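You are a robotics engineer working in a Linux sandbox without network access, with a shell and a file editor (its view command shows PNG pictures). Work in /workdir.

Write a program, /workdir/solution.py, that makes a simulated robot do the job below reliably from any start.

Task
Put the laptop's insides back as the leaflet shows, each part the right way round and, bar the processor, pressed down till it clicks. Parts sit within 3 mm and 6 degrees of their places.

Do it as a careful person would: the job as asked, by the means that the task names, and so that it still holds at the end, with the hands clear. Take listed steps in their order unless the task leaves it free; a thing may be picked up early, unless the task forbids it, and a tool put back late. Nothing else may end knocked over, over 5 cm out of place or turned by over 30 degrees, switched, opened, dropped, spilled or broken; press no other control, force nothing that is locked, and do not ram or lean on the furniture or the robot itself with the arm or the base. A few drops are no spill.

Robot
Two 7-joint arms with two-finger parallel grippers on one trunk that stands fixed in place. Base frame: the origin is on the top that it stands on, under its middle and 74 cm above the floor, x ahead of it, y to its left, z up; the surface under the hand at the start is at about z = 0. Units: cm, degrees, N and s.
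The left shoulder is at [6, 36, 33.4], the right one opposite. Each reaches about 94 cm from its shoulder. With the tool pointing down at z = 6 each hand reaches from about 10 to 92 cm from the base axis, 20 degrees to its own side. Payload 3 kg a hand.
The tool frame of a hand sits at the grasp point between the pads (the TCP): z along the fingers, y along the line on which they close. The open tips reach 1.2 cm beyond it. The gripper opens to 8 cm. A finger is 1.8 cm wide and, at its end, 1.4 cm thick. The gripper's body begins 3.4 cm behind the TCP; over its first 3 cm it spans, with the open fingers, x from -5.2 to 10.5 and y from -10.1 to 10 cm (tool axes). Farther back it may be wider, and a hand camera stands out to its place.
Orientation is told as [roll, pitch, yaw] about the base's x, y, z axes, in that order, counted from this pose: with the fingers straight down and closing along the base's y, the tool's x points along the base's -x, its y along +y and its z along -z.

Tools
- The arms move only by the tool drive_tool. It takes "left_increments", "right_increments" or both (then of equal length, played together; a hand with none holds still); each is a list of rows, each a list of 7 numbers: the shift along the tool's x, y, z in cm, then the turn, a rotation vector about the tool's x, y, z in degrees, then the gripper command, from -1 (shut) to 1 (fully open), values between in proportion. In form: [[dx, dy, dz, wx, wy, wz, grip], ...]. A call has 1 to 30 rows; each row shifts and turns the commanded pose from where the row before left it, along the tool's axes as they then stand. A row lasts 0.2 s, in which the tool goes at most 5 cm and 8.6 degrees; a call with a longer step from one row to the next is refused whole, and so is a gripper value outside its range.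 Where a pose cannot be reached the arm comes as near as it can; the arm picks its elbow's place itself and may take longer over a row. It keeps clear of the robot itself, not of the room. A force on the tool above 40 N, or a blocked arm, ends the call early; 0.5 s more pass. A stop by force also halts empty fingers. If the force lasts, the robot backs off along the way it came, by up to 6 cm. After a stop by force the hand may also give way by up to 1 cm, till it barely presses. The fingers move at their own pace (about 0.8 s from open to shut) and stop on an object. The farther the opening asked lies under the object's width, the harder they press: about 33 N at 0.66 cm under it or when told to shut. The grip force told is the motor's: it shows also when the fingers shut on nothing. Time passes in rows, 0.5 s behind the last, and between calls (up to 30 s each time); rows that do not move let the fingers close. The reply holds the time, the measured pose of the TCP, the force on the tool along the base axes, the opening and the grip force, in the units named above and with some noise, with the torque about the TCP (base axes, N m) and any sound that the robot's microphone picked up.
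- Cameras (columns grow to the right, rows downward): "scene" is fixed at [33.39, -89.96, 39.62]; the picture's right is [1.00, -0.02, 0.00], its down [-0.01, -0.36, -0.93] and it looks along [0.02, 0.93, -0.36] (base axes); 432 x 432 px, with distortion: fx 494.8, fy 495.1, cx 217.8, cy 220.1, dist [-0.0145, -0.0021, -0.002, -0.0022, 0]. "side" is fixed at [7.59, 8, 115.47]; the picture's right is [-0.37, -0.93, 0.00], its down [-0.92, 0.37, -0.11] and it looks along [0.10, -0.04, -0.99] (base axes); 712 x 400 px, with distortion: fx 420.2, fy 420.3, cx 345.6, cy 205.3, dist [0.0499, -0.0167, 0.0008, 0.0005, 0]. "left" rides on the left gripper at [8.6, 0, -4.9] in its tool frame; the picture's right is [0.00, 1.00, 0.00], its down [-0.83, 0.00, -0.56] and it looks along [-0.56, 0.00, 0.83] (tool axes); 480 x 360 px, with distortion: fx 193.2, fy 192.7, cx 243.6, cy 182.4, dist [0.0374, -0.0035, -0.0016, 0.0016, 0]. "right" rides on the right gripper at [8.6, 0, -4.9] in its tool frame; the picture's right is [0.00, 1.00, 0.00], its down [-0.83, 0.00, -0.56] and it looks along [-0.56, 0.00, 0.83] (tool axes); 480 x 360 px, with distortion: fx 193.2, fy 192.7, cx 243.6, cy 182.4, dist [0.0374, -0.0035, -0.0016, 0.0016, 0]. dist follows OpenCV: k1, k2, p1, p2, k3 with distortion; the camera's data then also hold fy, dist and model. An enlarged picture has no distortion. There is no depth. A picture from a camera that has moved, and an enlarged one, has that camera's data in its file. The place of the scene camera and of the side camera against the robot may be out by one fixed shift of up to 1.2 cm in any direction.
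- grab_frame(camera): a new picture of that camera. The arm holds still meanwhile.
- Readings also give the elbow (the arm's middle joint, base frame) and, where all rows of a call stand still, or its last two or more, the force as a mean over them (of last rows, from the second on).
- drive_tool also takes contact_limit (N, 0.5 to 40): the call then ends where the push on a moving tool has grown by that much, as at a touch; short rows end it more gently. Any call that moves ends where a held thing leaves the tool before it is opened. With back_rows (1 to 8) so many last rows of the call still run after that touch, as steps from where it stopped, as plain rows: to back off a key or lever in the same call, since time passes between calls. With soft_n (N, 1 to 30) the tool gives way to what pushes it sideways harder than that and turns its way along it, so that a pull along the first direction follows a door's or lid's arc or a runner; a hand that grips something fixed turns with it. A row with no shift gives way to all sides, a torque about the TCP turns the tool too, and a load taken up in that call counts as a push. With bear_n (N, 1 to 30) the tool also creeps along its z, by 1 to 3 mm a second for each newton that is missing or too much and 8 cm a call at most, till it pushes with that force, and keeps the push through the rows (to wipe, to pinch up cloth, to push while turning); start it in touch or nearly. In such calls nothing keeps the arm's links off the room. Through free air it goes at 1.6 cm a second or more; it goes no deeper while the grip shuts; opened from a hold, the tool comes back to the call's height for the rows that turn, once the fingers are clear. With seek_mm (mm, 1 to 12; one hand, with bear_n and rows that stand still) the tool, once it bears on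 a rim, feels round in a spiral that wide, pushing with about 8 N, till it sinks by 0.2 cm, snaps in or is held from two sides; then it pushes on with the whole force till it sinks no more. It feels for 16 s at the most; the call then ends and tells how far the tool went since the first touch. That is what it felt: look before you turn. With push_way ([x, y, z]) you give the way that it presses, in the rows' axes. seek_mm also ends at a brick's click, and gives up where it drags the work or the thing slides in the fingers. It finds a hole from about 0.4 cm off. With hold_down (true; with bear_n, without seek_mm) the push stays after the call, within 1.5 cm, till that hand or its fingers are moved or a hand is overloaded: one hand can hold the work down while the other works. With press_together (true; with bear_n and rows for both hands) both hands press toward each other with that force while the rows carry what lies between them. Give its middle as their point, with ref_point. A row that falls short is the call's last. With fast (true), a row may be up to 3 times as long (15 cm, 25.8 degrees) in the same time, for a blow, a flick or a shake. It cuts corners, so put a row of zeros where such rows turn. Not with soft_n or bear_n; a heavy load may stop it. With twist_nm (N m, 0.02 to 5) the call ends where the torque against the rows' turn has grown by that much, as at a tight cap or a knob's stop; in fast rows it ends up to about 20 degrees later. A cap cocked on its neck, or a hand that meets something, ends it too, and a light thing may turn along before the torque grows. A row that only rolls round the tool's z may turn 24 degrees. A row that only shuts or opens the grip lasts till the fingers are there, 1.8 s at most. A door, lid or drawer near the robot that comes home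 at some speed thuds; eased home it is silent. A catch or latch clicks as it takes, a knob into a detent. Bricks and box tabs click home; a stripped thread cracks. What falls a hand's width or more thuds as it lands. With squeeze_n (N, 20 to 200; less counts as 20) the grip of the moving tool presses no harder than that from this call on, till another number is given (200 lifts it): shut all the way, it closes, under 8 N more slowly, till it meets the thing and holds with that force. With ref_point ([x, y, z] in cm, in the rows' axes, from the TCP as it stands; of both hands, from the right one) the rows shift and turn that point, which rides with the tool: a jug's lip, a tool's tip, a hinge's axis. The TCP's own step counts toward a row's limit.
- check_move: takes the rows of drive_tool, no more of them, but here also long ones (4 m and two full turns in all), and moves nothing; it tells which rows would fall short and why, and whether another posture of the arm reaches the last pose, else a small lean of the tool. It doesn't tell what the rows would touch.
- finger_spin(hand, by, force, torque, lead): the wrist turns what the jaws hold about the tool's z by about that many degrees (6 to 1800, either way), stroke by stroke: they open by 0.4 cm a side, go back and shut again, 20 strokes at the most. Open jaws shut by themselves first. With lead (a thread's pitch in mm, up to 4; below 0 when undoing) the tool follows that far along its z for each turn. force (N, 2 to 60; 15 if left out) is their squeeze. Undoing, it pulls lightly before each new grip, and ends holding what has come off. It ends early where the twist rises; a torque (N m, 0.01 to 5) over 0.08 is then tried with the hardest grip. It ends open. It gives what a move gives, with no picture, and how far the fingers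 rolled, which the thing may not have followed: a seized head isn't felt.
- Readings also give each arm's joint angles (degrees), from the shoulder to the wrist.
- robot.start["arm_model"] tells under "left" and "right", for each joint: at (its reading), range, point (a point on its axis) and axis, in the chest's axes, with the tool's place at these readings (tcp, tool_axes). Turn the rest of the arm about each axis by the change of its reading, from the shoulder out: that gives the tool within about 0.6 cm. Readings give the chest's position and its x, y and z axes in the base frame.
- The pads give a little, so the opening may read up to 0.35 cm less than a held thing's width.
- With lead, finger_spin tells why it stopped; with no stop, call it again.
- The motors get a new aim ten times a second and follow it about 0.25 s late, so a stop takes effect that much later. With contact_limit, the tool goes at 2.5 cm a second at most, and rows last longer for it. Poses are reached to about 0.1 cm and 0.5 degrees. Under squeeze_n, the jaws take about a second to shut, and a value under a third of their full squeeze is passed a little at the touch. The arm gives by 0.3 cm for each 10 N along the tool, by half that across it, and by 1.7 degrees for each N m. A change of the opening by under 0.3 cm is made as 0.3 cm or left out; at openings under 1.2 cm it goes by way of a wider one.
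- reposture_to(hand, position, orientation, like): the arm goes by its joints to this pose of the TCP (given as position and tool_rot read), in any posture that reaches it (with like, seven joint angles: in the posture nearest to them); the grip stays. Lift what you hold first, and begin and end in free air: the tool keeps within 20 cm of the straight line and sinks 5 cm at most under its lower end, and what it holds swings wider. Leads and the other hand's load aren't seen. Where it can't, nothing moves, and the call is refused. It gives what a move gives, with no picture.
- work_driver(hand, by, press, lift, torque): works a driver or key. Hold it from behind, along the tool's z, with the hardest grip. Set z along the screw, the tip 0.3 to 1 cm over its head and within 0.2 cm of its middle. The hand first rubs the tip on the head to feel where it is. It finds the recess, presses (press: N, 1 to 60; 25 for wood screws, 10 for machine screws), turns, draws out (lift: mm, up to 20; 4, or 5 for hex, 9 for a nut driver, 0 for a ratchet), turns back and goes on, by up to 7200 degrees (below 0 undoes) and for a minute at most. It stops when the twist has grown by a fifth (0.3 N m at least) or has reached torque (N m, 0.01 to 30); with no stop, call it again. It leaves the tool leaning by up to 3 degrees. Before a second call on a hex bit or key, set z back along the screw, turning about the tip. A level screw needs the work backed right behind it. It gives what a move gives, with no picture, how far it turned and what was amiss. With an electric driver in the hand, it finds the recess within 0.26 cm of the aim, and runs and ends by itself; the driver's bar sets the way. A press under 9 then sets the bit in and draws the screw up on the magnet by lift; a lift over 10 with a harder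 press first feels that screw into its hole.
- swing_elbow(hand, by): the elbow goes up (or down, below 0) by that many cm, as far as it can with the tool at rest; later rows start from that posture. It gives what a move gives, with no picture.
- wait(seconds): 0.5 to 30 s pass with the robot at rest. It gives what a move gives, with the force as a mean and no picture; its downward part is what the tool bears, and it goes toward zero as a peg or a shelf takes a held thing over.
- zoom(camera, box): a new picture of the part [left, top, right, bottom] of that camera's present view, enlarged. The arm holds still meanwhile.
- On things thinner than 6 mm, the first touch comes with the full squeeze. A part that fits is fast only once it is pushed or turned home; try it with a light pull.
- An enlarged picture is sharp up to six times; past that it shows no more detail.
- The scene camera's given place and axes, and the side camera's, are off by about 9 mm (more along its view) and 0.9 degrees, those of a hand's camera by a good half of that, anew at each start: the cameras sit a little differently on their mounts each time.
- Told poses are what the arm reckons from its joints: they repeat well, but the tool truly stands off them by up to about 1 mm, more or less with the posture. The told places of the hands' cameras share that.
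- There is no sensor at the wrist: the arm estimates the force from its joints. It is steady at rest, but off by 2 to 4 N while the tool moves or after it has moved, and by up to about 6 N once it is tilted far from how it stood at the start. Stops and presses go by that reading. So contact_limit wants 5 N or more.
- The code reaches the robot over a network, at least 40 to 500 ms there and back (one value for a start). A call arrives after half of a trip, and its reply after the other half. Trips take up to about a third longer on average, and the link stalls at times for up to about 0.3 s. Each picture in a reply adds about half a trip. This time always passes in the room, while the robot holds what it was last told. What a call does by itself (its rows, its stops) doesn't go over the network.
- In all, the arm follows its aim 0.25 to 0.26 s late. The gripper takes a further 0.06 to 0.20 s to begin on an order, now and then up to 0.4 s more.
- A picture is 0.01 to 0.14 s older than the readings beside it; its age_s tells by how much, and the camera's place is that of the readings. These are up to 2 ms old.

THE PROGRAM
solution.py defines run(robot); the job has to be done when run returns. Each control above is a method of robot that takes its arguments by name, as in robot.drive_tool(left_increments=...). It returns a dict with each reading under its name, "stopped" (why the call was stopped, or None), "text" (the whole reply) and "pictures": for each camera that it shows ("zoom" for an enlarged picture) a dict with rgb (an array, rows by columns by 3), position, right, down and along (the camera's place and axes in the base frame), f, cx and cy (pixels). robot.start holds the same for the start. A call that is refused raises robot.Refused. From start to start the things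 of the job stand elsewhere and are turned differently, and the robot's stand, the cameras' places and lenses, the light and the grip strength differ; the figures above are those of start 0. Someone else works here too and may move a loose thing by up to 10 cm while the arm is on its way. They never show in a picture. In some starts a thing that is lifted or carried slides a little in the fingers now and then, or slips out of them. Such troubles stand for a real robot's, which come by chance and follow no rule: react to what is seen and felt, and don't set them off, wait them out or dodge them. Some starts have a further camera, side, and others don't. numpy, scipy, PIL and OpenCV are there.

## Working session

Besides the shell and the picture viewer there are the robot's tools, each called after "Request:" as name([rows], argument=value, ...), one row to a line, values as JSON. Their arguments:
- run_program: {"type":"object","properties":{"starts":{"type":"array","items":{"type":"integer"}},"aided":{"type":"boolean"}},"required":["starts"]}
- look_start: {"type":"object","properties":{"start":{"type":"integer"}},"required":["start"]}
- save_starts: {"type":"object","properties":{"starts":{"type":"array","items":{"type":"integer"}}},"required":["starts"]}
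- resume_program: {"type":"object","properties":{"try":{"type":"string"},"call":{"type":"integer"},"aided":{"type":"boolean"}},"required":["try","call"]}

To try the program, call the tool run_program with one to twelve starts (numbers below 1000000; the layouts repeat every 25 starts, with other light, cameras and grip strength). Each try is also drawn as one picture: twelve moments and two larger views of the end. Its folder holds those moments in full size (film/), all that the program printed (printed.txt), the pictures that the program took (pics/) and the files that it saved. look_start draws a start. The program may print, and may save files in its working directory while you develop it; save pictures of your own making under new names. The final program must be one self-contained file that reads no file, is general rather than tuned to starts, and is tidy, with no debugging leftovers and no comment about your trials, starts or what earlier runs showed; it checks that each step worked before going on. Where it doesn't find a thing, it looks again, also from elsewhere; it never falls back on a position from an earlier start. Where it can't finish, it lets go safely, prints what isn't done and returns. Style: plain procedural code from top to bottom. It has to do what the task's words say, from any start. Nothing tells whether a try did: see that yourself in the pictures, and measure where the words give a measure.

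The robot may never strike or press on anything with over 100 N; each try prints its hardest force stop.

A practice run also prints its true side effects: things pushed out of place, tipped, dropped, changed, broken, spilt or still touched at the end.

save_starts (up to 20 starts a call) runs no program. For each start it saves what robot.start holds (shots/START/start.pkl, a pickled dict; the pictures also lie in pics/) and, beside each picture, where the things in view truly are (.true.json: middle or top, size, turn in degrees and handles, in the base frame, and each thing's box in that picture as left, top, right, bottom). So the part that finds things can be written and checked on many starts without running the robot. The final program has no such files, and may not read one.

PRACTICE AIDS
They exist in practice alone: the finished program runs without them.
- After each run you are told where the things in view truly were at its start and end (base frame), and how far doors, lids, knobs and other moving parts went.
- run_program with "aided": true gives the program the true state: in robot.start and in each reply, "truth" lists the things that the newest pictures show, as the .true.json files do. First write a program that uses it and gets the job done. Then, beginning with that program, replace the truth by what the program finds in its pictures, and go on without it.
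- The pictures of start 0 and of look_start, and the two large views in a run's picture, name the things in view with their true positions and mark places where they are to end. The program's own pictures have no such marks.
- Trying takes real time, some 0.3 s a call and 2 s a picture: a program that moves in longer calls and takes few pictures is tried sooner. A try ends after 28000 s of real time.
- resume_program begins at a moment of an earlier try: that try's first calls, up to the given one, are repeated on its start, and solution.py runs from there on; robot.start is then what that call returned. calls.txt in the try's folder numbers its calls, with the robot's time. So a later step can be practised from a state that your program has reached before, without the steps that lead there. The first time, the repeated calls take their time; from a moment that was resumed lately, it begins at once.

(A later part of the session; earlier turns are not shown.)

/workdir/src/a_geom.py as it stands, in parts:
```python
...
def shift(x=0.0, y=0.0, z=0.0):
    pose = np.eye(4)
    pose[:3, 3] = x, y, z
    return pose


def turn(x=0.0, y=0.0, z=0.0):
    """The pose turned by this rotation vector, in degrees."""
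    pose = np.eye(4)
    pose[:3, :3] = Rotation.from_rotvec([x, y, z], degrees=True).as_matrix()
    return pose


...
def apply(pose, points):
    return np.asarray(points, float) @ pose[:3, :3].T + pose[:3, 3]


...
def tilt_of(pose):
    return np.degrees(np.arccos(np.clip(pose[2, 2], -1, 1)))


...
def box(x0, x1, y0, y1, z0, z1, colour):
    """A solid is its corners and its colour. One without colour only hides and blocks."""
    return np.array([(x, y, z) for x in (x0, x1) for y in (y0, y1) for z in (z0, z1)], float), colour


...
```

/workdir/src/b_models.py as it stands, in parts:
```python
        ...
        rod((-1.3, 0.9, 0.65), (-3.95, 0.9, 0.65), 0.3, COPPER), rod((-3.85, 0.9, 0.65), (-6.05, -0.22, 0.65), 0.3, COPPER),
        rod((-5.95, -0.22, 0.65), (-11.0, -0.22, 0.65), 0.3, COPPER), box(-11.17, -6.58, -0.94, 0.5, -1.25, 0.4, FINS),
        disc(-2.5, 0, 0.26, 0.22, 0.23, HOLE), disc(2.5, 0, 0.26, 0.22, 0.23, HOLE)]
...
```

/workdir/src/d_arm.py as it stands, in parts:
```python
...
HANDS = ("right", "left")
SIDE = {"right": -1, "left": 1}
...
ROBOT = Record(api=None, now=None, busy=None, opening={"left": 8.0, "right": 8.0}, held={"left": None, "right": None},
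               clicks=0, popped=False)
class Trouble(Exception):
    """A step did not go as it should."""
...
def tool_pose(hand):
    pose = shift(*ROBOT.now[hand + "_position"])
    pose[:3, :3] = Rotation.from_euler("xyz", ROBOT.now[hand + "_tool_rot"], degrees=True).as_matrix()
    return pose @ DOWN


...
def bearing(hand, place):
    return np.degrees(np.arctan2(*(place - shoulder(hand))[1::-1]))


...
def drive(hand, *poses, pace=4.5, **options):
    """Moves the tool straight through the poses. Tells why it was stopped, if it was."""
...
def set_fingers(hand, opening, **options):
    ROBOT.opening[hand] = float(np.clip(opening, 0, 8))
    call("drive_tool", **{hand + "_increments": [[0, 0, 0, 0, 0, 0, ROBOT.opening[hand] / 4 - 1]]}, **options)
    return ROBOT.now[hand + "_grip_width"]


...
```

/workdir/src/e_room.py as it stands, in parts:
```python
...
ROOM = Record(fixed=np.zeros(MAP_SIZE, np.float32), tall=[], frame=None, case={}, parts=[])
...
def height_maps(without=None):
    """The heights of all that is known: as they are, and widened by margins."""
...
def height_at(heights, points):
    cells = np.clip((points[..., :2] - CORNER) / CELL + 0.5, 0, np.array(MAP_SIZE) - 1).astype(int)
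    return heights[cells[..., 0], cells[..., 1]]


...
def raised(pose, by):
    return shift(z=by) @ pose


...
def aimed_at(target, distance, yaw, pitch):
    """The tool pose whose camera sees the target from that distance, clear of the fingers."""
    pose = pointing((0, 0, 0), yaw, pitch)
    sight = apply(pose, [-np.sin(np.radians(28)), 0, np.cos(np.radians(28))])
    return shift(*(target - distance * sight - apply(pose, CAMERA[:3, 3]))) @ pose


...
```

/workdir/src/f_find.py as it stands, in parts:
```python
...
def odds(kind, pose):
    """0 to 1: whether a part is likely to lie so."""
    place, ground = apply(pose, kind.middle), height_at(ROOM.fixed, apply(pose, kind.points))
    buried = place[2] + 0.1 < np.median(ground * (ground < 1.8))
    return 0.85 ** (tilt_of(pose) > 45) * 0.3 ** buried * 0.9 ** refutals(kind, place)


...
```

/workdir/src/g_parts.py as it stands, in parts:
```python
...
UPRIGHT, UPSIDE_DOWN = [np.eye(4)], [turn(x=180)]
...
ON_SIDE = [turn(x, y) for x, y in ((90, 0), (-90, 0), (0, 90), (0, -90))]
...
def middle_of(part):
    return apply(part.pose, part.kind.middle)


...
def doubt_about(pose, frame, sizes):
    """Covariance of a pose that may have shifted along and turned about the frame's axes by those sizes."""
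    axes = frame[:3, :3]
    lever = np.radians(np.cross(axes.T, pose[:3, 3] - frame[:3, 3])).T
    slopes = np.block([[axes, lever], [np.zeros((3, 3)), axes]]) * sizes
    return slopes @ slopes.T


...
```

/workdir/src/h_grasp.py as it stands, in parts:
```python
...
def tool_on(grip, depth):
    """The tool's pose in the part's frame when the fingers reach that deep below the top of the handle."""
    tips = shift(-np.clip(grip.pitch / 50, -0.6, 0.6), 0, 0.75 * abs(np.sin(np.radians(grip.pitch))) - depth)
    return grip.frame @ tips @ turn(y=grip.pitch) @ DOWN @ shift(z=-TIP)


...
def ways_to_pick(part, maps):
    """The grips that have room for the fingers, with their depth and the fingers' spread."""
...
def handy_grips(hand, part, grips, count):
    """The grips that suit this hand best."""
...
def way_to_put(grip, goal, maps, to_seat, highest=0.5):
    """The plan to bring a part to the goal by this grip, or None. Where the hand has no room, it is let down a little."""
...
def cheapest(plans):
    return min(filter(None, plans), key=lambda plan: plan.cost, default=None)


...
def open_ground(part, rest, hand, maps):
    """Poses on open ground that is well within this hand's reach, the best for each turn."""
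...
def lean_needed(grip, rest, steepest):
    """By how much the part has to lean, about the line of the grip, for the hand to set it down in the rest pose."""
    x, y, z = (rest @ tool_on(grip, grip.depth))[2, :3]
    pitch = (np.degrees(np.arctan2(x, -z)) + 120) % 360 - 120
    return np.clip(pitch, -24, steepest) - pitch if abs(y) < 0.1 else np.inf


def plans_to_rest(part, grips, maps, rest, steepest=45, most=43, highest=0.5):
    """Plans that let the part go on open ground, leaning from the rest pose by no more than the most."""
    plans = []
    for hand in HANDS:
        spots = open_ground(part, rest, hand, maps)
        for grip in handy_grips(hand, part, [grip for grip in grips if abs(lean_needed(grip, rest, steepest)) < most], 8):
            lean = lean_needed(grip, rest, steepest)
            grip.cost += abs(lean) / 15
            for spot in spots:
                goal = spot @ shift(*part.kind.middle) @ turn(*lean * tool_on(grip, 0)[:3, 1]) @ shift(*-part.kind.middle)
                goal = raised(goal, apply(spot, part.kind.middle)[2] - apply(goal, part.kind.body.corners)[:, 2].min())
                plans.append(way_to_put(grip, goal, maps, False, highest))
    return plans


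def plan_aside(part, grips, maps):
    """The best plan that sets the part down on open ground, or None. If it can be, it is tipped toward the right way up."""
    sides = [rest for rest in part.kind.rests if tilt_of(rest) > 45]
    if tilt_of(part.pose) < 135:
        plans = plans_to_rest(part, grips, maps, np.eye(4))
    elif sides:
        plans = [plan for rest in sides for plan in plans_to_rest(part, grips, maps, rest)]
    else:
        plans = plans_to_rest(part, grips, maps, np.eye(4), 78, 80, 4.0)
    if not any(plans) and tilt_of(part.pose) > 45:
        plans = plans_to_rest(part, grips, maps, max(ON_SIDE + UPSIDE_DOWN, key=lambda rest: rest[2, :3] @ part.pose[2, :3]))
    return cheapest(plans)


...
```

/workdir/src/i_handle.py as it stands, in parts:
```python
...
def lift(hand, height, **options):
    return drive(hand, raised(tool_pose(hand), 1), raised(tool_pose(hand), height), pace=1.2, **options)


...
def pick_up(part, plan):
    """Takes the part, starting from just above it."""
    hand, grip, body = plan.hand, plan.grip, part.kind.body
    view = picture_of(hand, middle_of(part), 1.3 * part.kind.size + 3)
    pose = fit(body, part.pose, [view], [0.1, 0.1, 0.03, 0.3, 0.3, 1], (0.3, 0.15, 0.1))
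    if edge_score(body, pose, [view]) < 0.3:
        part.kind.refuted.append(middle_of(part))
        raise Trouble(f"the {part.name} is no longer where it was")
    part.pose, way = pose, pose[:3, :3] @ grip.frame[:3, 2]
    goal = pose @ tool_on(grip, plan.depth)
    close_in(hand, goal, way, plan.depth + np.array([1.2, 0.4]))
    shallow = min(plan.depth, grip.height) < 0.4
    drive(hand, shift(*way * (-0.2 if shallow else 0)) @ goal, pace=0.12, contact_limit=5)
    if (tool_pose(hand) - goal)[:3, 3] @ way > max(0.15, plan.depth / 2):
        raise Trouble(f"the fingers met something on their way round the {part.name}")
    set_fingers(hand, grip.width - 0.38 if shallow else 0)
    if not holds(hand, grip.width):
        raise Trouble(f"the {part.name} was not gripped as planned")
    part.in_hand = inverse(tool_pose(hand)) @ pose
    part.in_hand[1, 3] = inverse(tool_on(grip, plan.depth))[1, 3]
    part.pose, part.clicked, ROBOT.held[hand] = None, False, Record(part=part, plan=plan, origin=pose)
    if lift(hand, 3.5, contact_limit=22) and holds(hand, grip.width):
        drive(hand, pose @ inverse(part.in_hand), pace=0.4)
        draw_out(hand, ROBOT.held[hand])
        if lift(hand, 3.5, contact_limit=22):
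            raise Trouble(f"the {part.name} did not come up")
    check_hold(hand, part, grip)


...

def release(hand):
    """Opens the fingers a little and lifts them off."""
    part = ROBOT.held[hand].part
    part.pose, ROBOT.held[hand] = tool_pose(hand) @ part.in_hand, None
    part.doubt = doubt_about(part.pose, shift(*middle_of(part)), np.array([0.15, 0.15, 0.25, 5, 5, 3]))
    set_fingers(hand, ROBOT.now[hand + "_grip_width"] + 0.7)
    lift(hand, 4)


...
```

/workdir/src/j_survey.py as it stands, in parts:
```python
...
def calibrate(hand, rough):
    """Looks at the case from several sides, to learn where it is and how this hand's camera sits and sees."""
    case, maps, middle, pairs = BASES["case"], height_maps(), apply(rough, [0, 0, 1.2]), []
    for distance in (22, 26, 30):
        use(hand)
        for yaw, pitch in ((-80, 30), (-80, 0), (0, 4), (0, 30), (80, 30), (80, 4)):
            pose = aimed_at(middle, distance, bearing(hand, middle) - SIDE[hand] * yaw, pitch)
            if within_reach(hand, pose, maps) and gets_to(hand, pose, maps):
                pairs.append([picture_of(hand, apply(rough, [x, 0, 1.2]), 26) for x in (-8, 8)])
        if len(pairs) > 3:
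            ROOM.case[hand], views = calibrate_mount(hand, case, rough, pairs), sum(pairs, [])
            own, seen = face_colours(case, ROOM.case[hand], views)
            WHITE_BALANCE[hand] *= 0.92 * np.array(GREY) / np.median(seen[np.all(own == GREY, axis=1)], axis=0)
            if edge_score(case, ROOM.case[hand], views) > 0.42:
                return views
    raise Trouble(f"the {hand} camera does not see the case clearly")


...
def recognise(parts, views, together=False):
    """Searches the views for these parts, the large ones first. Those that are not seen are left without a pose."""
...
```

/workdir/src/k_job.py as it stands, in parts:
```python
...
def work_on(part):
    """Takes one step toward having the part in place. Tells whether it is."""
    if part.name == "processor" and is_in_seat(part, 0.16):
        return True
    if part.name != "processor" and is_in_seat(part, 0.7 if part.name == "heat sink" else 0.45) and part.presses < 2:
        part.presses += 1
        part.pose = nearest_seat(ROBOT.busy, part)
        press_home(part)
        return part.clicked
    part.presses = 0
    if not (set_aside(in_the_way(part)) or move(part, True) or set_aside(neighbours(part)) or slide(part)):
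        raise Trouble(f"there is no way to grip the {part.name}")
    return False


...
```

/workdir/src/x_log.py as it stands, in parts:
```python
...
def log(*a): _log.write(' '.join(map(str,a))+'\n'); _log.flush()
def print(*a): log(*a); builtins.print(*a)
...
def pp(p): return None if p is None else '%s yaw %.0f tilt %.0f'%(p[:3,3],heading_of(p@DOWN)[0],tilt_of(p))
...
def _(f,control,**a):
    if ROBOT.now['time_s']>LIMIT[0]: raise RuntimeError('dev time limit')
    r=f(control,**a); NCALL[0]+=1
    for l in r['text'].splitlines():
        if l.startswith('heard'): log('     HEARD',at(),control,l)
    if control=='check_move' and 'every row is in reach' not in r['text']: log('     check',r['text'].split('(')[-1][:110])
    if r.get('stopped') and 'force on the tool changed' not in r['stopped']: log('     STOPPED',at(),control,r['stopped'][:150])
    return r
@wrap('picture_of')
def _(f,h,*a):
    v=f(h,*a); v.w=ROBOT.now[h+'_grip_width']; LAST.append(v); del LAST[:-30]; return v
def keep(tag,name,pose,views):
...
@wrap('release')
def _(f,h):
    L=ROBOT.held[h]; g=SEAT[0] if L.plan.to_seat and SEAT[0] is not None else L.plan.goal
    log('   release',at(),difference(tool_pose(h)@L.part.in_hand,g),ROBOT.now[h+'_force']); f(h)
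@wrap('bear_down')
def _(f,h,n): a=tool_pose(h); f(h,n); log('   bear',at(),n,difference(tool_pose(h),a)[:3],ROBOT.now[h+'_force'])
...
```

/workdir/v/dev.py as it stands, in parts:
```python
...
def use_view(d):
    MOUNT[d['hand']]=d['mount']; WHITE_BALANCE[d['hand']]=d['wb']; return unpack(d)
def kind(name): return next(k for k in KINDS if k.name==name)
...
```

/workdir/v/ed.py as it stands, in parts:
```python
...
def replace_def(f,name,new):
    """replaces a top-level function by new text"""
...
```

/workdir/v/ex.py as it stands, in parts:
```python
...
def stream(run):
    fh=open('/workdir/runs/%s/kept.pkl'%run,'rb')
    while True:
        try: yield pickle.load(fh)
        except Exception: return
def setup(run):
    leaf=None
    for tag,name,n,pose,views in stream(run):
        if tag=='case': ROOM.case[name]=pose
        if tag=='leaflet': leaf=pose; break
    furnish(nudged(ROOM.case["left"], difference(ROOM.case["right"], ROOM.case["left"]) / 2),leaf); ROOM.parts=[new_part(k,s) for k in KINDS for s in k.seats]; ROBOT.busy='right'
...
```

View /tmp/a.png

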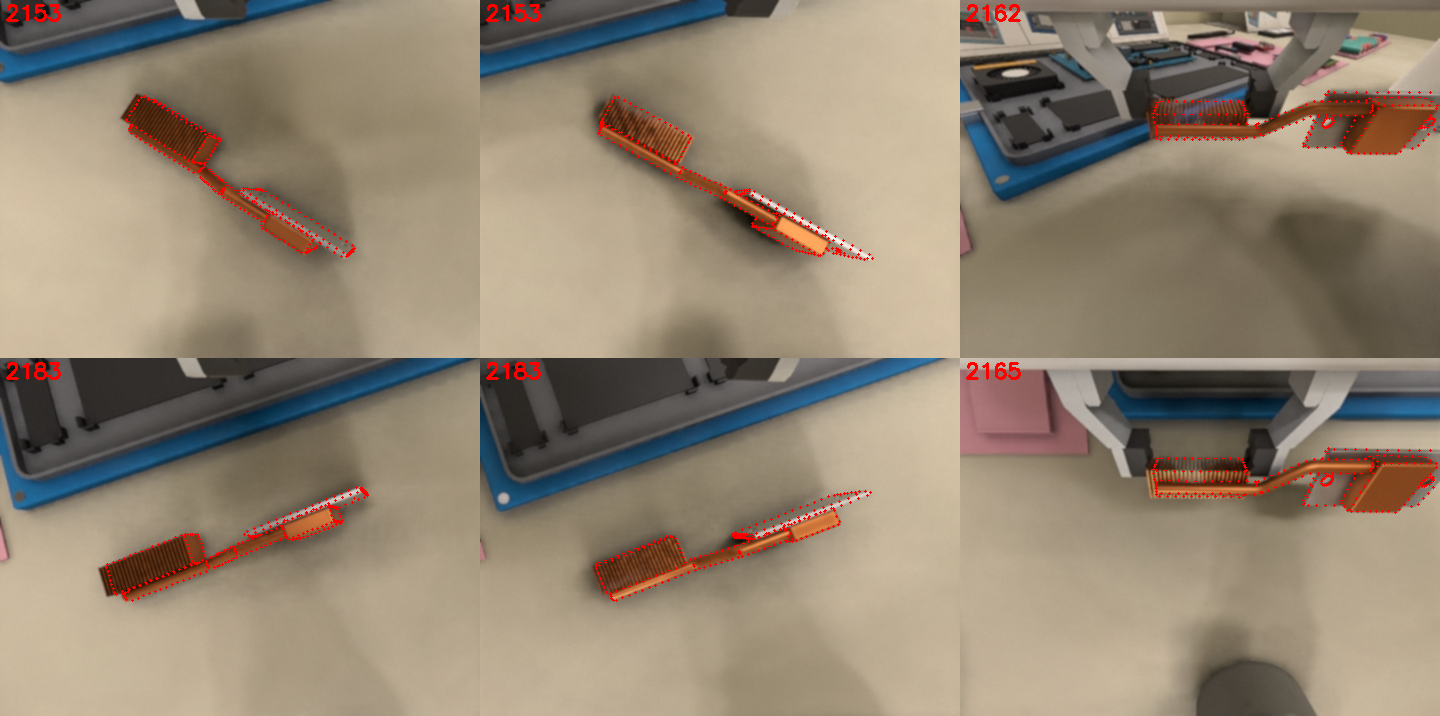

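```bash
cd /workdir; export OMP_NUM_THREADS=1 OPENBLAS_NUM_THREADS=1; python3 - <<'E'
import sys; sys.path.insert(0,'v'); from ed import *
sub('b_models.py','box(-11.17, -6.58, -0.94','box(-11.47, -6.55, -0.94')
replace_def('i_handle.py','release','''def release(hand, back=0.0):
    """Opens the fingers a little, draws them back that far along their length and lifts them off."""
    part = ROBOT.held[hand].part
    part.pose, ROBOT.held[hand] = tool_pose(hand) @ part.in_hand, None
    part.doubt = doubt_about(part.pose, shift(*middle_of(part)), np.array([0.15, 0.15, 0.25, 5, 5, 3]))
    set_fingers(hand, ROBOT.now[hand + "_grip_width"] + 0.7)
    if back:
        drive(hand, tool_pose(hand) @ shift(z=-back), pace=0.4, contact_limit=9)
    lift(hand, 4)
''')
sub('i_handle.py','''    release(hand)
    part.pose, part.clicked =''','''    release(hand, 0 if tilt_of(pose) < 5 else 2.5)
    part.pose, part.clicked =''')
sub('x_log.py','''def _(f,h):
    L=ROBOT.held[h]''','''def _(f,h,*a):
    L=ROBOT.held[h]''')
sub('x_log.py',"ROBOT.now[h+'_force']); f(h)\n","ROBOT.now[h+'_force']); f(h,*a)\n")
replace_def('h_grasp.py','plans_to_rest','''def way_to_rest(part, grip, lean, spot, maps, highest):
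    """The plan that lets the part go at the spot, leaning by that much about the line of the grip; or None."""
    goal = spot @ shift(*part.kind.middle) @ turn(*lean * tool_on(grip, 0)[:3, 1]) @ shift(*-part.kind.middle)
    goal = raised(goal, apply(spot, part.kind.middle)[2] - apply(goal, part.kind.body.corners)[:, 2].min())
    return way_to_put(Record(**{**vars(grip), "cost": grip.cost + abs(lean) / 15}), goal, maps, False, highest)


def plans_to_rest(part, grips, maps, rest, steepest=45, most=43, highest=0.5):
    """For each spot on open ground, the best plan that lets the part go there, leaning from the rest pose by the most at most."""
    plans = []
    for hand in HANDS:
        handy = handy_grips(hand, part, [grip for grip in grips if abs(lean_needed(grip, rest, steepest)) < most], 8)
        plans += [cheapest(way_to_rest(part, grip, lean_needed(grip, rest, steepest), spot, maps, highest) for grip in handy)
                  for spot in open_ground(part, rest, hand, maps)]
    return sorted(filter(None, plans), key=lambda plan: plan.cost)


def plan_to_tip(part, grips, maps):
    """The best plan that leaves the part on open ground the right way up, or a step nearer to that; or None."""
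    sides = [rest for rest in part.kind.rests if tilt_of(rest) > 45]
    if tilt_of(part.pose) < 135:
        return cheapest(plans_to_rest(part, grips, maps, np.eye(4)))
    if sides:
        return cheapest(plan for rest in sides for plan in plans_to_rest(part, grips, maps, rest))
    return cheapest(plans_to_rest(part, grips, maps, np.eye(4), 78, 80, 4.0))
''')
replace_def('h_grasp.py','plan_aside','''def plan_aside(part, grips, maps):
    """The best plan that takes the part to open ground, or None. One that is hard to tip where it lies goes where that is easier."""
    direct = plan_to_tip(part, grips, maps)
    if tilt_of(part.pose) < 45 or (direct and direct.cost < 5):
        return direct
    plans = plans_to_rest(part, grips, maps, max(ON_SIDE + UPSIDE_DOWN, key=lambda rest: rest[2, :3] @ part.pose[2, :3]))[:14]
    for plan in plans:
        moved = Record(**{**vars(part), "pose": plan.goal})
        then = plan_to_tip(moved, ways_to_pick(moved, maps), maps)
        plan.cost += then.cost + 1 if then else 30
    return cheapest([direct, *plans])
''')
sub('f_find.py','''    buried = place[2] + 0.1 < np.median(ground * (ground < 1.8))
''','''    buried = place[2] + 0.1 < np.median(ground * (ground < 1.8)) or np.mean(ground > place[2] + 0.6) > 0.2
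''')
sub('k_job.py','''        raise Trouble(f"there is no way to grip''','''        part.kind.refuted.append(middle_of(part))
        raise Trouble(f"there is no way to grip''')
sub('j_survey.py','''        for yaw, pitch in ((-80, 30), (-80, 0), (0, 4), (0, 30), (80, 30), (80, 4)):
            pose = aimed_at(middle, distance, bearing(hand, middle) - SIDE[hand] * yaw, pitch)
''','''        for yaw, pitch, sidestep in ((-80, 30, 0), (-80, 0, 0), (0, 4, -9), (0, 4, 9), (0, 30, 9), (0, 30, -9), (80, 30, 0), (80, 4, 0)):
            pose = aimed_at(middle, distance, bearing(hand, middle) - SIDE[hand] * yaw, pitch) @ shift(y=sidestep)
''')
sub('j_survey.py','if len(pairs) > 3:','if len(pairs) > 4:')
E
cat > /tmp/j8.py <<'E'
exec(open('/workdir/v/jk.py').read().split('\nif __na'+'me__')[0])
K=kind('heat sink'); run='037_start405'; setup(run); part=[p for p in ROOM.parts if p.kind is K][0]
P=[pose for tag,name,n,pose,views in stream(run) if tag=='examine' and name=='heat sink']
for pose in (P[0],P[2],P[3]):
  part.pose=pose
  for k in range(2):
    maps=height_maps(part); t=time.time()
    pl=plan_aside(part,ways_to_pick(part,maps),maps); g=pl.grip
    print(k,pp(part.pose),'->',pl.hand,pp(pl.goal),'w',g.width,'pitch',g.pitch,'depth %.2f'%pl.depth,'drop',pl.drop,'cost %.1f'%pl.cost,'%.0fs'%(time.time()-t))
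    if tilt_of(pl.goal)<45: break
    part.pose=pl.goal
run='037_start418'; setup(run); K=kind('lid hinge')
for tag,name,n,pose,views in stream(run):
    if tag=='examine' and name=='lid hinge' and n<700:
        ground=height_at(ROOM.fixed, apply(pose, K.points)); print(n,pp(pose),odds(K,pose),np.mean(ground>apply(pose,K.middle)[2]+0.6),ground.max())
    if tag=='survey' and len(views)>10: V=views
vs=[use_view(d) for d in V]; hs=[p for p in ROOM.parts if p.kind is K]
for v in vs: v.hiding+=ROOM.tall
for rep in range(2):
    recognise(ROOM.parts if rep else hs,vs); print([pp(p.pose) for p in hs],[(l.place,round(l.score,2)) for l in K.leads])
E
time python3 /tmp/j8.py
```

```text
0 [21.18  1.21  1.65] yaw -68 tilt 90 -> right [ 56.19 -46.09   1.7 ] yaw -0 tilt 90 w 4.920000000000001 pitch 0 depth 1.10 drop 0 cost 5.2 19s
1 [ 56.19 -46.09   1.7 ] yaw -0 tilt 90 -> right [19.98 -2.21  1.5 ] yaw -90 tilt 21 w 4.920000000000001 pitch -24 depth 0.83 drop 0 cost 3.0 1s
0 [19.89 -3.96  1.72] yaw -85 tilt 90 -> right [19.96 -2.21  1.56] yaw -90 tilt 42 w 4.920000000000001 pitch 24 depth 1.06 drop 0 cost 4.8 1s
0 [12.45 -4.05  1.68] yaw -131 tilt 89 -> right [19.96 -4.21  1.56] yaw -90 tilt 33 w 4.920000000000001 pitch -12 depth 0.58 drop 0 cost 4.1 1s
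581 [ 26.35 -51.56  -0.  ] yaw 24 tilt 0 1.0 0.0 0.0
606 [45.85  6.61  1.51] yaw 90 tilt 0 1.0 0.0 1.68
625 [54.51  1.53  0.79] yaw 66 tilt 176 0.255 0.3333333333333333 1.6674359
637 [54.89  1.57  1.28] yaw -99 tilt 177 0.255 0.3333333333333333 2.1902394
649 [54.5   1.57  0.2 ] yaw -88 tilt 1 1.0 0.18181818181818182 1.6674359
661 [54.78  4.64  1.33] yaw -86 tilt 179 0.255 0.3333333333333333 2.0603898
673 [54.78  4.54  1.31] yaw 154 tilt 178 0.255 0.30303030303030304 2.059096
685 [54.78  4.56  1.39] yaw 91 tilt 170 0.255 0.30303030303030304 2.074621
697 [54.75  4.59  1.36] yaw 117 tilt 172 0.255 0.30303030303030304 2.059096
['[ 39.18 -27.09   1.09] yaw -0 tilt 25', '[ 38.82 -32.85   0.75] yaw -0 tilt 4'] [(array([ 31.23, -42.2 ,   1.44]), np.float64(0.54)), (array([13.4 , -0.68,  0.62]), np.float64(0.45)), (array([ 11.41, -11.73,   0.6 ]), np.float64(0.43)), (array([42.66, -7.08,  1.83]), np.float64(0.42))]
['[45.8   6.53  1.29] yaw 92 tilt 3', '[ 64.62 -28.73  -0.02] yaw 15 tilt 4'] [(array([42.14, -7.1 ,  4.15]), np.float64(0.44)), (array([ 44.54, -24.2 ,   0.74]), np.float64(0.38)), (array([43.36, -5.95,  1.3 ]), np.float64(0.37)), (array([29.98, -2.5 ,  1.81]), np.float64(0.37))]
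real	0m52.349s
user	0m49.167s
sys	0m2.580s
```

```bash
cd /workdir; export OMP_NUM_THREADS=1 OPENBLAS_NUM_THREADS=1; for n in 401 420 415 419 411 414 421; do echo == $n; grep -E "TROUBLE|pop|thud|left the tool|slideplan|draw_out|False|^end" runs/037_start$n/log.txt | grep -v "cannot reach\|^inspect" | cut -c1-150 | head -12; done; cat > /tmp/j9.py <<'E'
exec(open('/workdir/v/jk.py').read().split('\nif __na'+'me__')[0])
worst=[]
for run in sorted(glob.glob('runs/03[3-7]_*')):
    run=run.split('/')[1]
    try: setup(run)
    except Exception as e: continue
    T=open('runs/%s/log.txt'%run).read()
    for tag,name,n,pose,views in stream(run):
        if tag=='examine' and pose is not None and any(('[%d '%n in l and 'True' in l) for l in T.splitlines() if l.startswith('  examine')):
            K=kind(name); f=np.mean(height_at(ROOM.fixed, apply(pose, K.points))>apply(pose,K.middle)[2]+0.6)
            if f>0.03 and not (run=='037_start418'): worst.append((round(f,2),run,name,n,pp(pose)))
for w in sorted(worst)[::-1][:20]: print(w)
E
time python3 /tmp/j9.py
```

```text
== 401
   TROUBLE [1519 2605s] the left hand did not get to [21. -4.  2.]: stopped in row 1 (left hand): the force on the tool changed by as much as was aske
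end [1769 2953s] cpu 138
== 420
   TROUBLE [1720 3327s] the lid hinge was not gripped as planned
end [2009 3724s] cpu 99
== 415
     STOPPED [1457 2575s] drive_tool stopped in row 13 (right hand): the held thing left the tool; the commanded pose is now the measured one
   TROUBLE [1457 2575s] the right hand did not get to [38.  4.  6.]: stopped in row 13 (right hand): the held thing left the tool; the commanded pose 
   TROUBLE [1474 2599s] the coin cell was not gripped as planned
  slideplan [1481 2606s] coin cell ('left', array([0., 5., 0.]))
  slideplan [1493 2624s] coin cell ('right', array([-4.33,  2.5 ,  0.  ]))
   TROUBLE [1514 2659s] the coin cell was not gripped as planned
   TROUBLE [1530 2679s] the coin cell was not gripped as planned
   TROUBLE [1544 2698s] the coin cell was not gripped as planned
   TROUBLE [1559 2722s] the fingers met something on their way round the coin cell
   TROUBLE [1573 2737s] the coin cell was not gripped as planned
     STOPPED [1588 2754s] drive_tool stopped in row 2 (right hand): the held thing left the tool; the commanded pose is now the measured one
   TROUBLE [1589 2754s] the coin cell is not in the fingers as it should be
== 419
   draw_out [1019 2111s] [-1.4   1.1   0.33  0.19 -0.06  0.2 ] [1.2, 0.1, -3.1]
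  slideplan [1050 2150s] processor ('left', array([ -0., -14.,   0.]))
   TROUBLE [1323 2550s] the left hand did not get to [ 25. -29.   2.]: it fell short
end [1718 3159s] cpu 104
== 411
end [780 1195s] cpu 89
== 414
  examine [599 742s] power jack right False False False 
  slideplan [761 944s] hard drive ('right', array([9., 0., 0.]))
end [829 1066s] cpu 73
== 421
   TROUBLE [332 401s] the coin cell was not gripped as planned
     STOPPED [349 420s] drive_tool stopped in row 2 (right hand): the held thing left the tool; the commanded pose is now the measured one
   TROUBLE [350 420s] the coin cell is not in the fingers as it should be
   TROUBLE [471 591s] the memory stick is no longer where it was
end [913 1137s] cpu 73
(np.float64(0.08), '036_start417', 'processor', 133, '[ 24.75 -25.15   0.86] yaw -156 tilt 2')
(np.float64(0.05), '035_start315', 'cooling fan', 1511, '[15.19 31.11 -0.  ] yaw -75 tilt 0')
(np.float64(0.05), '035_start315', 'cooling fan', 1504, '[15.19 31.1  -0.  ] yaw -75 tilt 0')
(np.float64(0.05), '035_start315', 'cooling fan', 1497, '[15.18 31.13 -0.  ] yaw -75 tilt 0')
(np.float64(0.05), '035_start315', 'cooling fan', 1490, '[15.18 31.13 -0.  ] yaw -75 tilt 0')
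(np.float64(0.05), '035_start315', 'cooling fan', 1483, '[15.17 31.12  0.  ] yaw -75 tilt 0')
(np.float64(0.05), '035_start315', 'cooling fan', 1476, '[15.19 31.12  0.  ] yaw -75 tilt 0')
(np.float64(0.05), '035_start315', 'cooling fan', 1469, '[15.17 31.11 -0.  ] yaw -75 tilt 0')
(np.float64(0.05), '035_start315', 'cooling fan', 1462, '[15.18 31.11 -0.  ] yaw -75 tilt 0')
(np.float64(0.05), '035_start315', 'cooling fan', 1455, '[15.17 31.11 -0.  ] yaw -75 tilt 0')
(np.float64(0.05), '035_start315', 'cooling fan', 1448, '[15.18 31.1  -0.  ] yaw -75 tilt 0')
(np.float64(0.05), '035_start315', 'cooling fan', 1432, '[15.22 31.1  -0.  ] yaw -75 tilt 0')
(np.float64(0.05), '035_start315', 'cooling fan', 1413, '[15.17 31.12 -0.  ] yaw -75 tilt 0')
(np.float64(0.05), '035_start315', 'cooling fan', 1394, '[15.17 31.11 -0.  ] yaw -75 tilt 0')
(np.float64(0.05), '035_start315', 'cooling fan', 1375, '[15.17 31.1   0.  ] yaw -75 tilt 0')
(np.float64(0.05), '035_start315', 'cooling fan', 1356, '[15.18 31.1   0.  ] yaw -75 tilt 0')
(np.float64(0.05), '035_start315', 'cooling fan', 1337, '[15.19 31.12 -0.  ] yaw -75 tilt 0')
(np.float64(0.05), '035_start315', 'cooling fan', 1318, '[15.17 31.13 -0.  ] yaw -75 tilt 0')
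(np.float64(0.05), '035_start315', 'cooling fan', 1299, '[15.2  31.11 -0.  ] yaw -75 tilt 0')
(np.float64(0.05), '035_start315', 'cooling fan', 1280, '[15.18 31.11 -0.  ] yaw -75 tilt 0')
real	0m10.447s
user	0m4.222s
sys	0m3.033s
```

```bash
cd /workdir; sed -i 's/np.mean(ground > place\[2\] + 0.6) > 0.2/np.mean(ground > place[2] + 0.6) > 0.15/' src/f_find.py; sed -n '/^COIN/,/^RADIO/p' runs/037_start415/log.txt | grep -v "recognise\|touch" | cut -c1-150; sed -n '/^COIN/,/^RADIO/p' runs/037_start421/log.txt | grep -v "recognise\|touch" | cut -c1-150
```

```text
COIN CELL [1438 2551s]
  examine [1446 2560s] coin cell right True [ 32.81 -35.49   0.36] yaw 10 tilt 0 ev 0.74 
  plan [1446 2560s] coin cell right SEAT w 2.00 [0.   0.   0.32] pitch 0 depth 0.26 drop 0.24 spread 0.7 cost 4.6
     STOPPED [1452 2568s] drive_tool stopped in row 8 (right hand): the force on the tool passed its limit at 40 N (the readings are from after the st
   hold [1455 2572s] w 1.87 [-0.02  0.03 -0.03] [-0.15  0.13  0.01] 0.52
     STOPPED [1457 2575s] drive_tool stopped in row 13 (right hand): the held thing left the tool; the commanded pose is now the measured one
   TROUBLE [1457 2575s] the right hand did not get to [38.  4.  6.]: stopped in row 13 (right hand): the held thing left the tool; the commanded pose 
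   release [1457 2575s] [ -5.29  -3.34   2.82  -0.48   0.09 149.96] [0.0, 0.8, -0.4]
  examine [1465 2582s] coin cell right True [34.34  5.88  1.72] yaw 72 tilt 22 ev 0.77 
  plan [1465 2582s] coin cell left ASIDE [44.  44.   0.2] yaw -45 tilt 0 w 2.00 [0.   0.   0.32] pitch 45 depth 0.14 drop 0.00 spread 0.4 cost 15.3
   TROUBLE [1474 2599s] the coin cell was not gripped as planned
  examine [1481 2606s] coin cell left True [34.42  6.02  1.57] yaw 72 tilt 21 ev 0.53 
  slideplan [1481 2606s] coin cell ('left', array([0., 5., 0.]))
  examine [1493 2624s] coin cell left True [34.52 10.14  1.44] yaw -14 tilt 12 ev 0.64 
  slideplan [1493 2624s] coin cell ('right', array([-4.33,  2.5 ,  0.  ]))
  examine [1507 2649s] coin cell right True [33.72 10.95  1.61] yaw -160 tilt 19 ev 0.73 
  plan [1507 2649s] coin cell right SEAT w 2.00 [0.   0.   0.32] pitch 0 depth 0.16 drop 0.14 spread 0.9 cost 3.6
   TROUBLE [1514 2659s] the coin cell was not gripped as planned
  examine [1521 2664s] coin cell right True [33.68 10.97  1.41] yaw -160 tilt 17 ev 0.65 
  plan [1521 2664s] coin cell left ASIDE [44.  44.   0.2] yaw -45 tilt 0 w 2.00 [0.   0.   0.32] pitch 12 depth 0.21 drop 0.00 spread 0.7 cost 5.7
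   TROUBLE [1530 2679s] the coin cell was not gripped as planned
  examine [1537 2685s] coin cell left True [33.95 10.91  1.36] yaw -160 tilt 16 ev 0.67 
  plan [1537 2685s] coin cell left ASIDE [20.  0.  0.] yaw -135 tilt 0 w 2.00 [0.   0.   0.32] pitch -24 depth 0.22 drop 0.00 spread 0.4 cost 8.2
   TROUBLE [1544 2698s] the coin cell was not gripped as planned
  examine [1551 2707s] coin cell left True [34.04 10.98  1.48] yaw -160 tilt 15 ev 0.63 
  plan [1551 2707s] coin cell right SEAT w 2.00 [0.   0.   0.32] pitch -12 depth 0.20 drop 0.15 spread 0.7 cost 6.9
   TROUBLE [1559 2722s] the fingers met something on their way round the coin cell
  examine [1566 2729s] coin cell right True [33.89 11.14  1.41] yaw -160 tilt 13 ev 0.62 
  plan [1566 2729s] coin cell right ASIDE [20.  0.  0.] yaw 135 tilt 0 w 2.00 [0.   0.   0.32] pitch 24 depth 0.16 drop 0.00 spread 0.7 cost 8.9
   TROUBLE [1573 2737s] the coin cell was not gripped as planned
  examine [1580 2742s] coin cell right True [34.5   9.43  1.32] yaw 10 tilt 1 ev 0.72 
  plan [1580 2742s] coin cell right SEAT w 2.00 [0.   0.   0.32] pitch -12 depth 0.18 drop 0.13 spread 0.7 cost 6.8
     STOPPED [1588 2754s] drive_tool stopped in row 2 (right hand): the held thing left the tool; the commanded pose is now the measured one
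   TROUBLE [1589 2754s] the coin cell is not in the fingers as it should be
   hold [1589 2754s] w 1.62 [0. 0. 0.] [-0.  0. -0.] 0.09
   release [1589 2754s] [ -8.41   2.1   -0.27  -0.9    1.04 100.55] [0.0, 0.3, 0.7]
  examine [1597 2762s] coin cell right True [34.44  9.47  1.3 ] yaw 11 tilt 0 ev 0.73 
  plan [1597 2762s] coin cell left SEAT w 2.00 [0.   0.   0.32] pitch 0 depth 0.20 drop 0.18 spread 0.7 cost 4.0
   TROUBLE [1605 2777s] the fingers met something on their way round the coin cell
  examine [1612 2782s] coin cell left True [34.61  9.37  1.3 ] yaw 11 tilt 1 ev 0.73 
  plan [1612 2782s] coin cell left SEAT w 2.00 [0.   0.   0.32] pitch -12 depth 0.20 drop 0.18 spread 0.7 cost 6.3
     STOPPED [1620 2793s] drive_tool stopped in row 2 (left hand): the held thing left the tool; the commanded pose is now the measured one
   TROUBLE [1621 2793s] the coin cell is not in the fingers as it should be
   hold [1621 2793s] w 1.60 [0. 0. 0.] [ 0. -0.  0.] 0.06
   release [1621 2793s] [ -8.38   2.1   -0.28  -0.78  -0.29 100.67] [0.1, 1.0, -1.1]
  examine [1629 2802s] coin cell left True [34.58  9.36  1.36] yaw 10 tilt 1 ev 0.67 
  plan [1629 2802s] coin cell right SEAT w 2.00 [0.   0.   0.32] pitch 12 depth 0.23 drop 0.17 spread 0.7 cost 6.4
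     STOPPED [1639 2818s] drive_tool stopped in row 2 (right hand): the held thing left the tool; the commanded pose is now the measured one
   TROUBLE [1640 2818s] the coin cell is not in the fingers as it should be
   hold [1640 2818s] w 1.66 [0. 0. 0.] [-0.  0.  0.] 0.08
   release [1640 2818s] [ -8.41   2.11  -0.34   0.41  -1.12 100.36] [0.3, 0.0, 0.2]
  examine [1648 2824s] coin cell right True [34.08  9.24  1.34] yaw 10 tilt 1 ev 0.72 
  plan [1648 2824s] coin cell right SEAT w 2.00 [0.   0.   0.32] pitch 0 depth 0.19 drop 0.17 spread 0.7 cost 4.9
   hold [1657 2835s] w 1.87 [-0.04  0.01 -0.05] [0.01 0.95 0.01] 0.72
   hold [1660 2839s] w 1.87 [-0.02  0.03 -0.01] [0.04 0.02 0.  ] 0.63
   seat [-0.08  0.04  0.   -0.01 -0.01  0.01]
   release [1665 2844s] [-0.02 -0.05  0.36 -0.12  0.01 -0.07] [0.3, -0.7, 1.8]
  examine [1673 2850s] coin cell right True [37.5   3.8   2.37] yaw 120 tilt 3 ev 0.67 [-0.05 -0.04  0.18  1.13 -2.76  0.07]
     HEARD [1680 2865s] drive_tool heard: snap
   bear [1680 2865s] 12 [ 0.01 -0.02 -0.13] [-1.2, 2.5, 10.5]
RADIO CARD [1681 2866s]
COIN CELL [317 381s]
  examine [325 390s] coin cell right True [ 26.81 -47.74   0.36] yaw 10 tilt 0 ev 0.65 
  plan [325 390s] coin cell right ASIDE [ 48.   -45.94   0.2 ] yaw 0 tilt 0 w 2.00 [0.   0.   0.32] pitch 12 depth 0.28 drop 0.00 spread 0.9 cost 5.7
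     STOPPED [332 401s] drive_tool stopped in row 1 (right hand): the force on the tool passed its limit at 40 N (the readings are from after the stop
   TROUBLE [332 401s] the coin cell was not gripped as planned
  examine [339 405s] coin cell right True [ 26.79 -47.69   0.36] yaw 11 tilt 0 ev 0.72 
  plan [339 405s] coin cell right ASIDE [ 48.   -45.94   0.2 ] yaw 0 tilt 0 w 2.00 [0.   0.   0.32] pitch -12 depth 0.28 drop 0.00 spread 0.9 cost 6.0
     check 1 is at the shoulder); short by 0.1 cm and 5.0 degrees; another posture of the arm reaches the last pose)
     check 1 is at the shoulder); short by 0.1 cm and 5.0 degrees; another posture of the arm reaches the last pose)
     STOPPED [347 418s] drive_tool stopped in row 8 (right hand): the force on the tool passed its limit at 40 N (the readings are from after the stop
     STOPPED [349 420s] drive_tool stopped in row 2 (right hand): the held thing left the tool; the commanded pose is now the measured one
   TROUBLE [350 420s] the coin cell is not in the fingers as it should be
   hold [350 420s] w 1.41 [0. 0. 0.] [ 0. -0.  0.] 0.15
   release [350 420s] [-21.35  -1.78   0.94   0.01  -0.    10.62] [-2.6, 2.1, -2.1]
     stretch [352 423s] right [65.5, 9.7, -82.1, 173.8, 30.9, 20.1, -208.6]
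  examine [361 438s] coin cell right True [ 26.65 -47.66   0.36] yaw 11 tilt 0 ev 0.69 
  plan [361 438s] coin cell right ASIDE [ 46.   -45.94   0.2 ] yaw 45 tilt 0 w 2.00 [0.   0.   0.32] pitch -24 depth 0.28 drop 0.00 spread 0.9 cost 7.
   hold [370 455s] w 1.85 [-0.05 -0.   -0.3 ] [-0.    8.71  0.  ] 0.57
   hold [373 457s] w 1.85 [ 0.02 -0.    0.03] [-0.01 -0.53  0.01] 0.52
   release [377 461s] [-0.07  0.03  0.24  0.1   0.23  0.16] [-3.5, 1.9, -0.7]
  examine [385 470s] coin cell right True [ 45.94 -45.81   0.36] yaw 45 tilt 0 ev 0.67 
  plan [385 470s] coin cell right SEAT w 2.00 [0.   0.   0.32] pitch 0 depth 0.26 drop 0.24 spread 0.9 cost 2.7
   hold [394 483s] w 1.85 [ 0.01 -0.02  0.02] [-0.02  0.54  0.01] 0.63
   hold [397 487s] w 1.85 [0.   0.03 0.  ] [ 0.03 -0.05 -0.  ] 0.67
   seat [ 0.16 -0.03  0.04 -0.01 -0.02  0.07]
   release [402 491s] [-0.04  0.07  0.27 -0.14  0.16 -0.23] [-1.5, -1.0, 0.3]
  examine [410 498s] coin cell right True [37.57 -6.18  2.26] yaw -0 tilt 2 ev 0.68 [-0.01 -0.    0.08  1.05  1.91 -0.16]
   bear [417 512s] 12 [ 0.05 -0.02 -0.05] [-1.2, 3.0, 10.0]
     HEARD [418 514s] drive_tool heard: snap
   bear [418 514s] 20 [-0.04  0.01 -0.11] [-3.6, 5.5, 21.8]
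RADIO CARD [419 515s]
```

```bash
cd /workdir && wc -l src/*.py && cat v/build && ls runs | tail -12
```

```text
   147 src/a_geom.py
    82 src/b_models.py
   259 src/c_fit.py
   149 src/d_arm.py
   248 src/e_room.py
   146 src/f_find.py
    72 src/g_parts.py
   243 src/h_grasp.py
   209 src/i_handle.py
   193 src/j_survey.py
   238 src/j_wedge.py
   135 src/k_job.py
    59 src/x_aided.py
    11 src/x_base.py
    28 src/x_body.py
    25 src/x_close.py
    62 src/x_collect.py
   108 src/x_log.py
     9 src/x_skip.py
    21 src/x_test.py
    53 src/x_wedge.py
  2497 total
#!/bin/bash
# v/build [experiment]  -> solution.py
cd /workdir
python3 - "$@" <<'P'
import sys,glob
fs=sorted(glob.glob('src/[a-w]_*.py'))+['src/x_%s.py'%a for a in sys.argv[1:]]
open('solution.py','w').write('\n\n'.join(open(f).read() for f in fs))
P
python3 -c "import ast;ast.parse(open('solution.py').read())"
036_start417
036_start423
037_start401
037_start405
037_start411
037_start413
037_start414
037_start415
037_start418
037_start419
037_start420
037_start421
```

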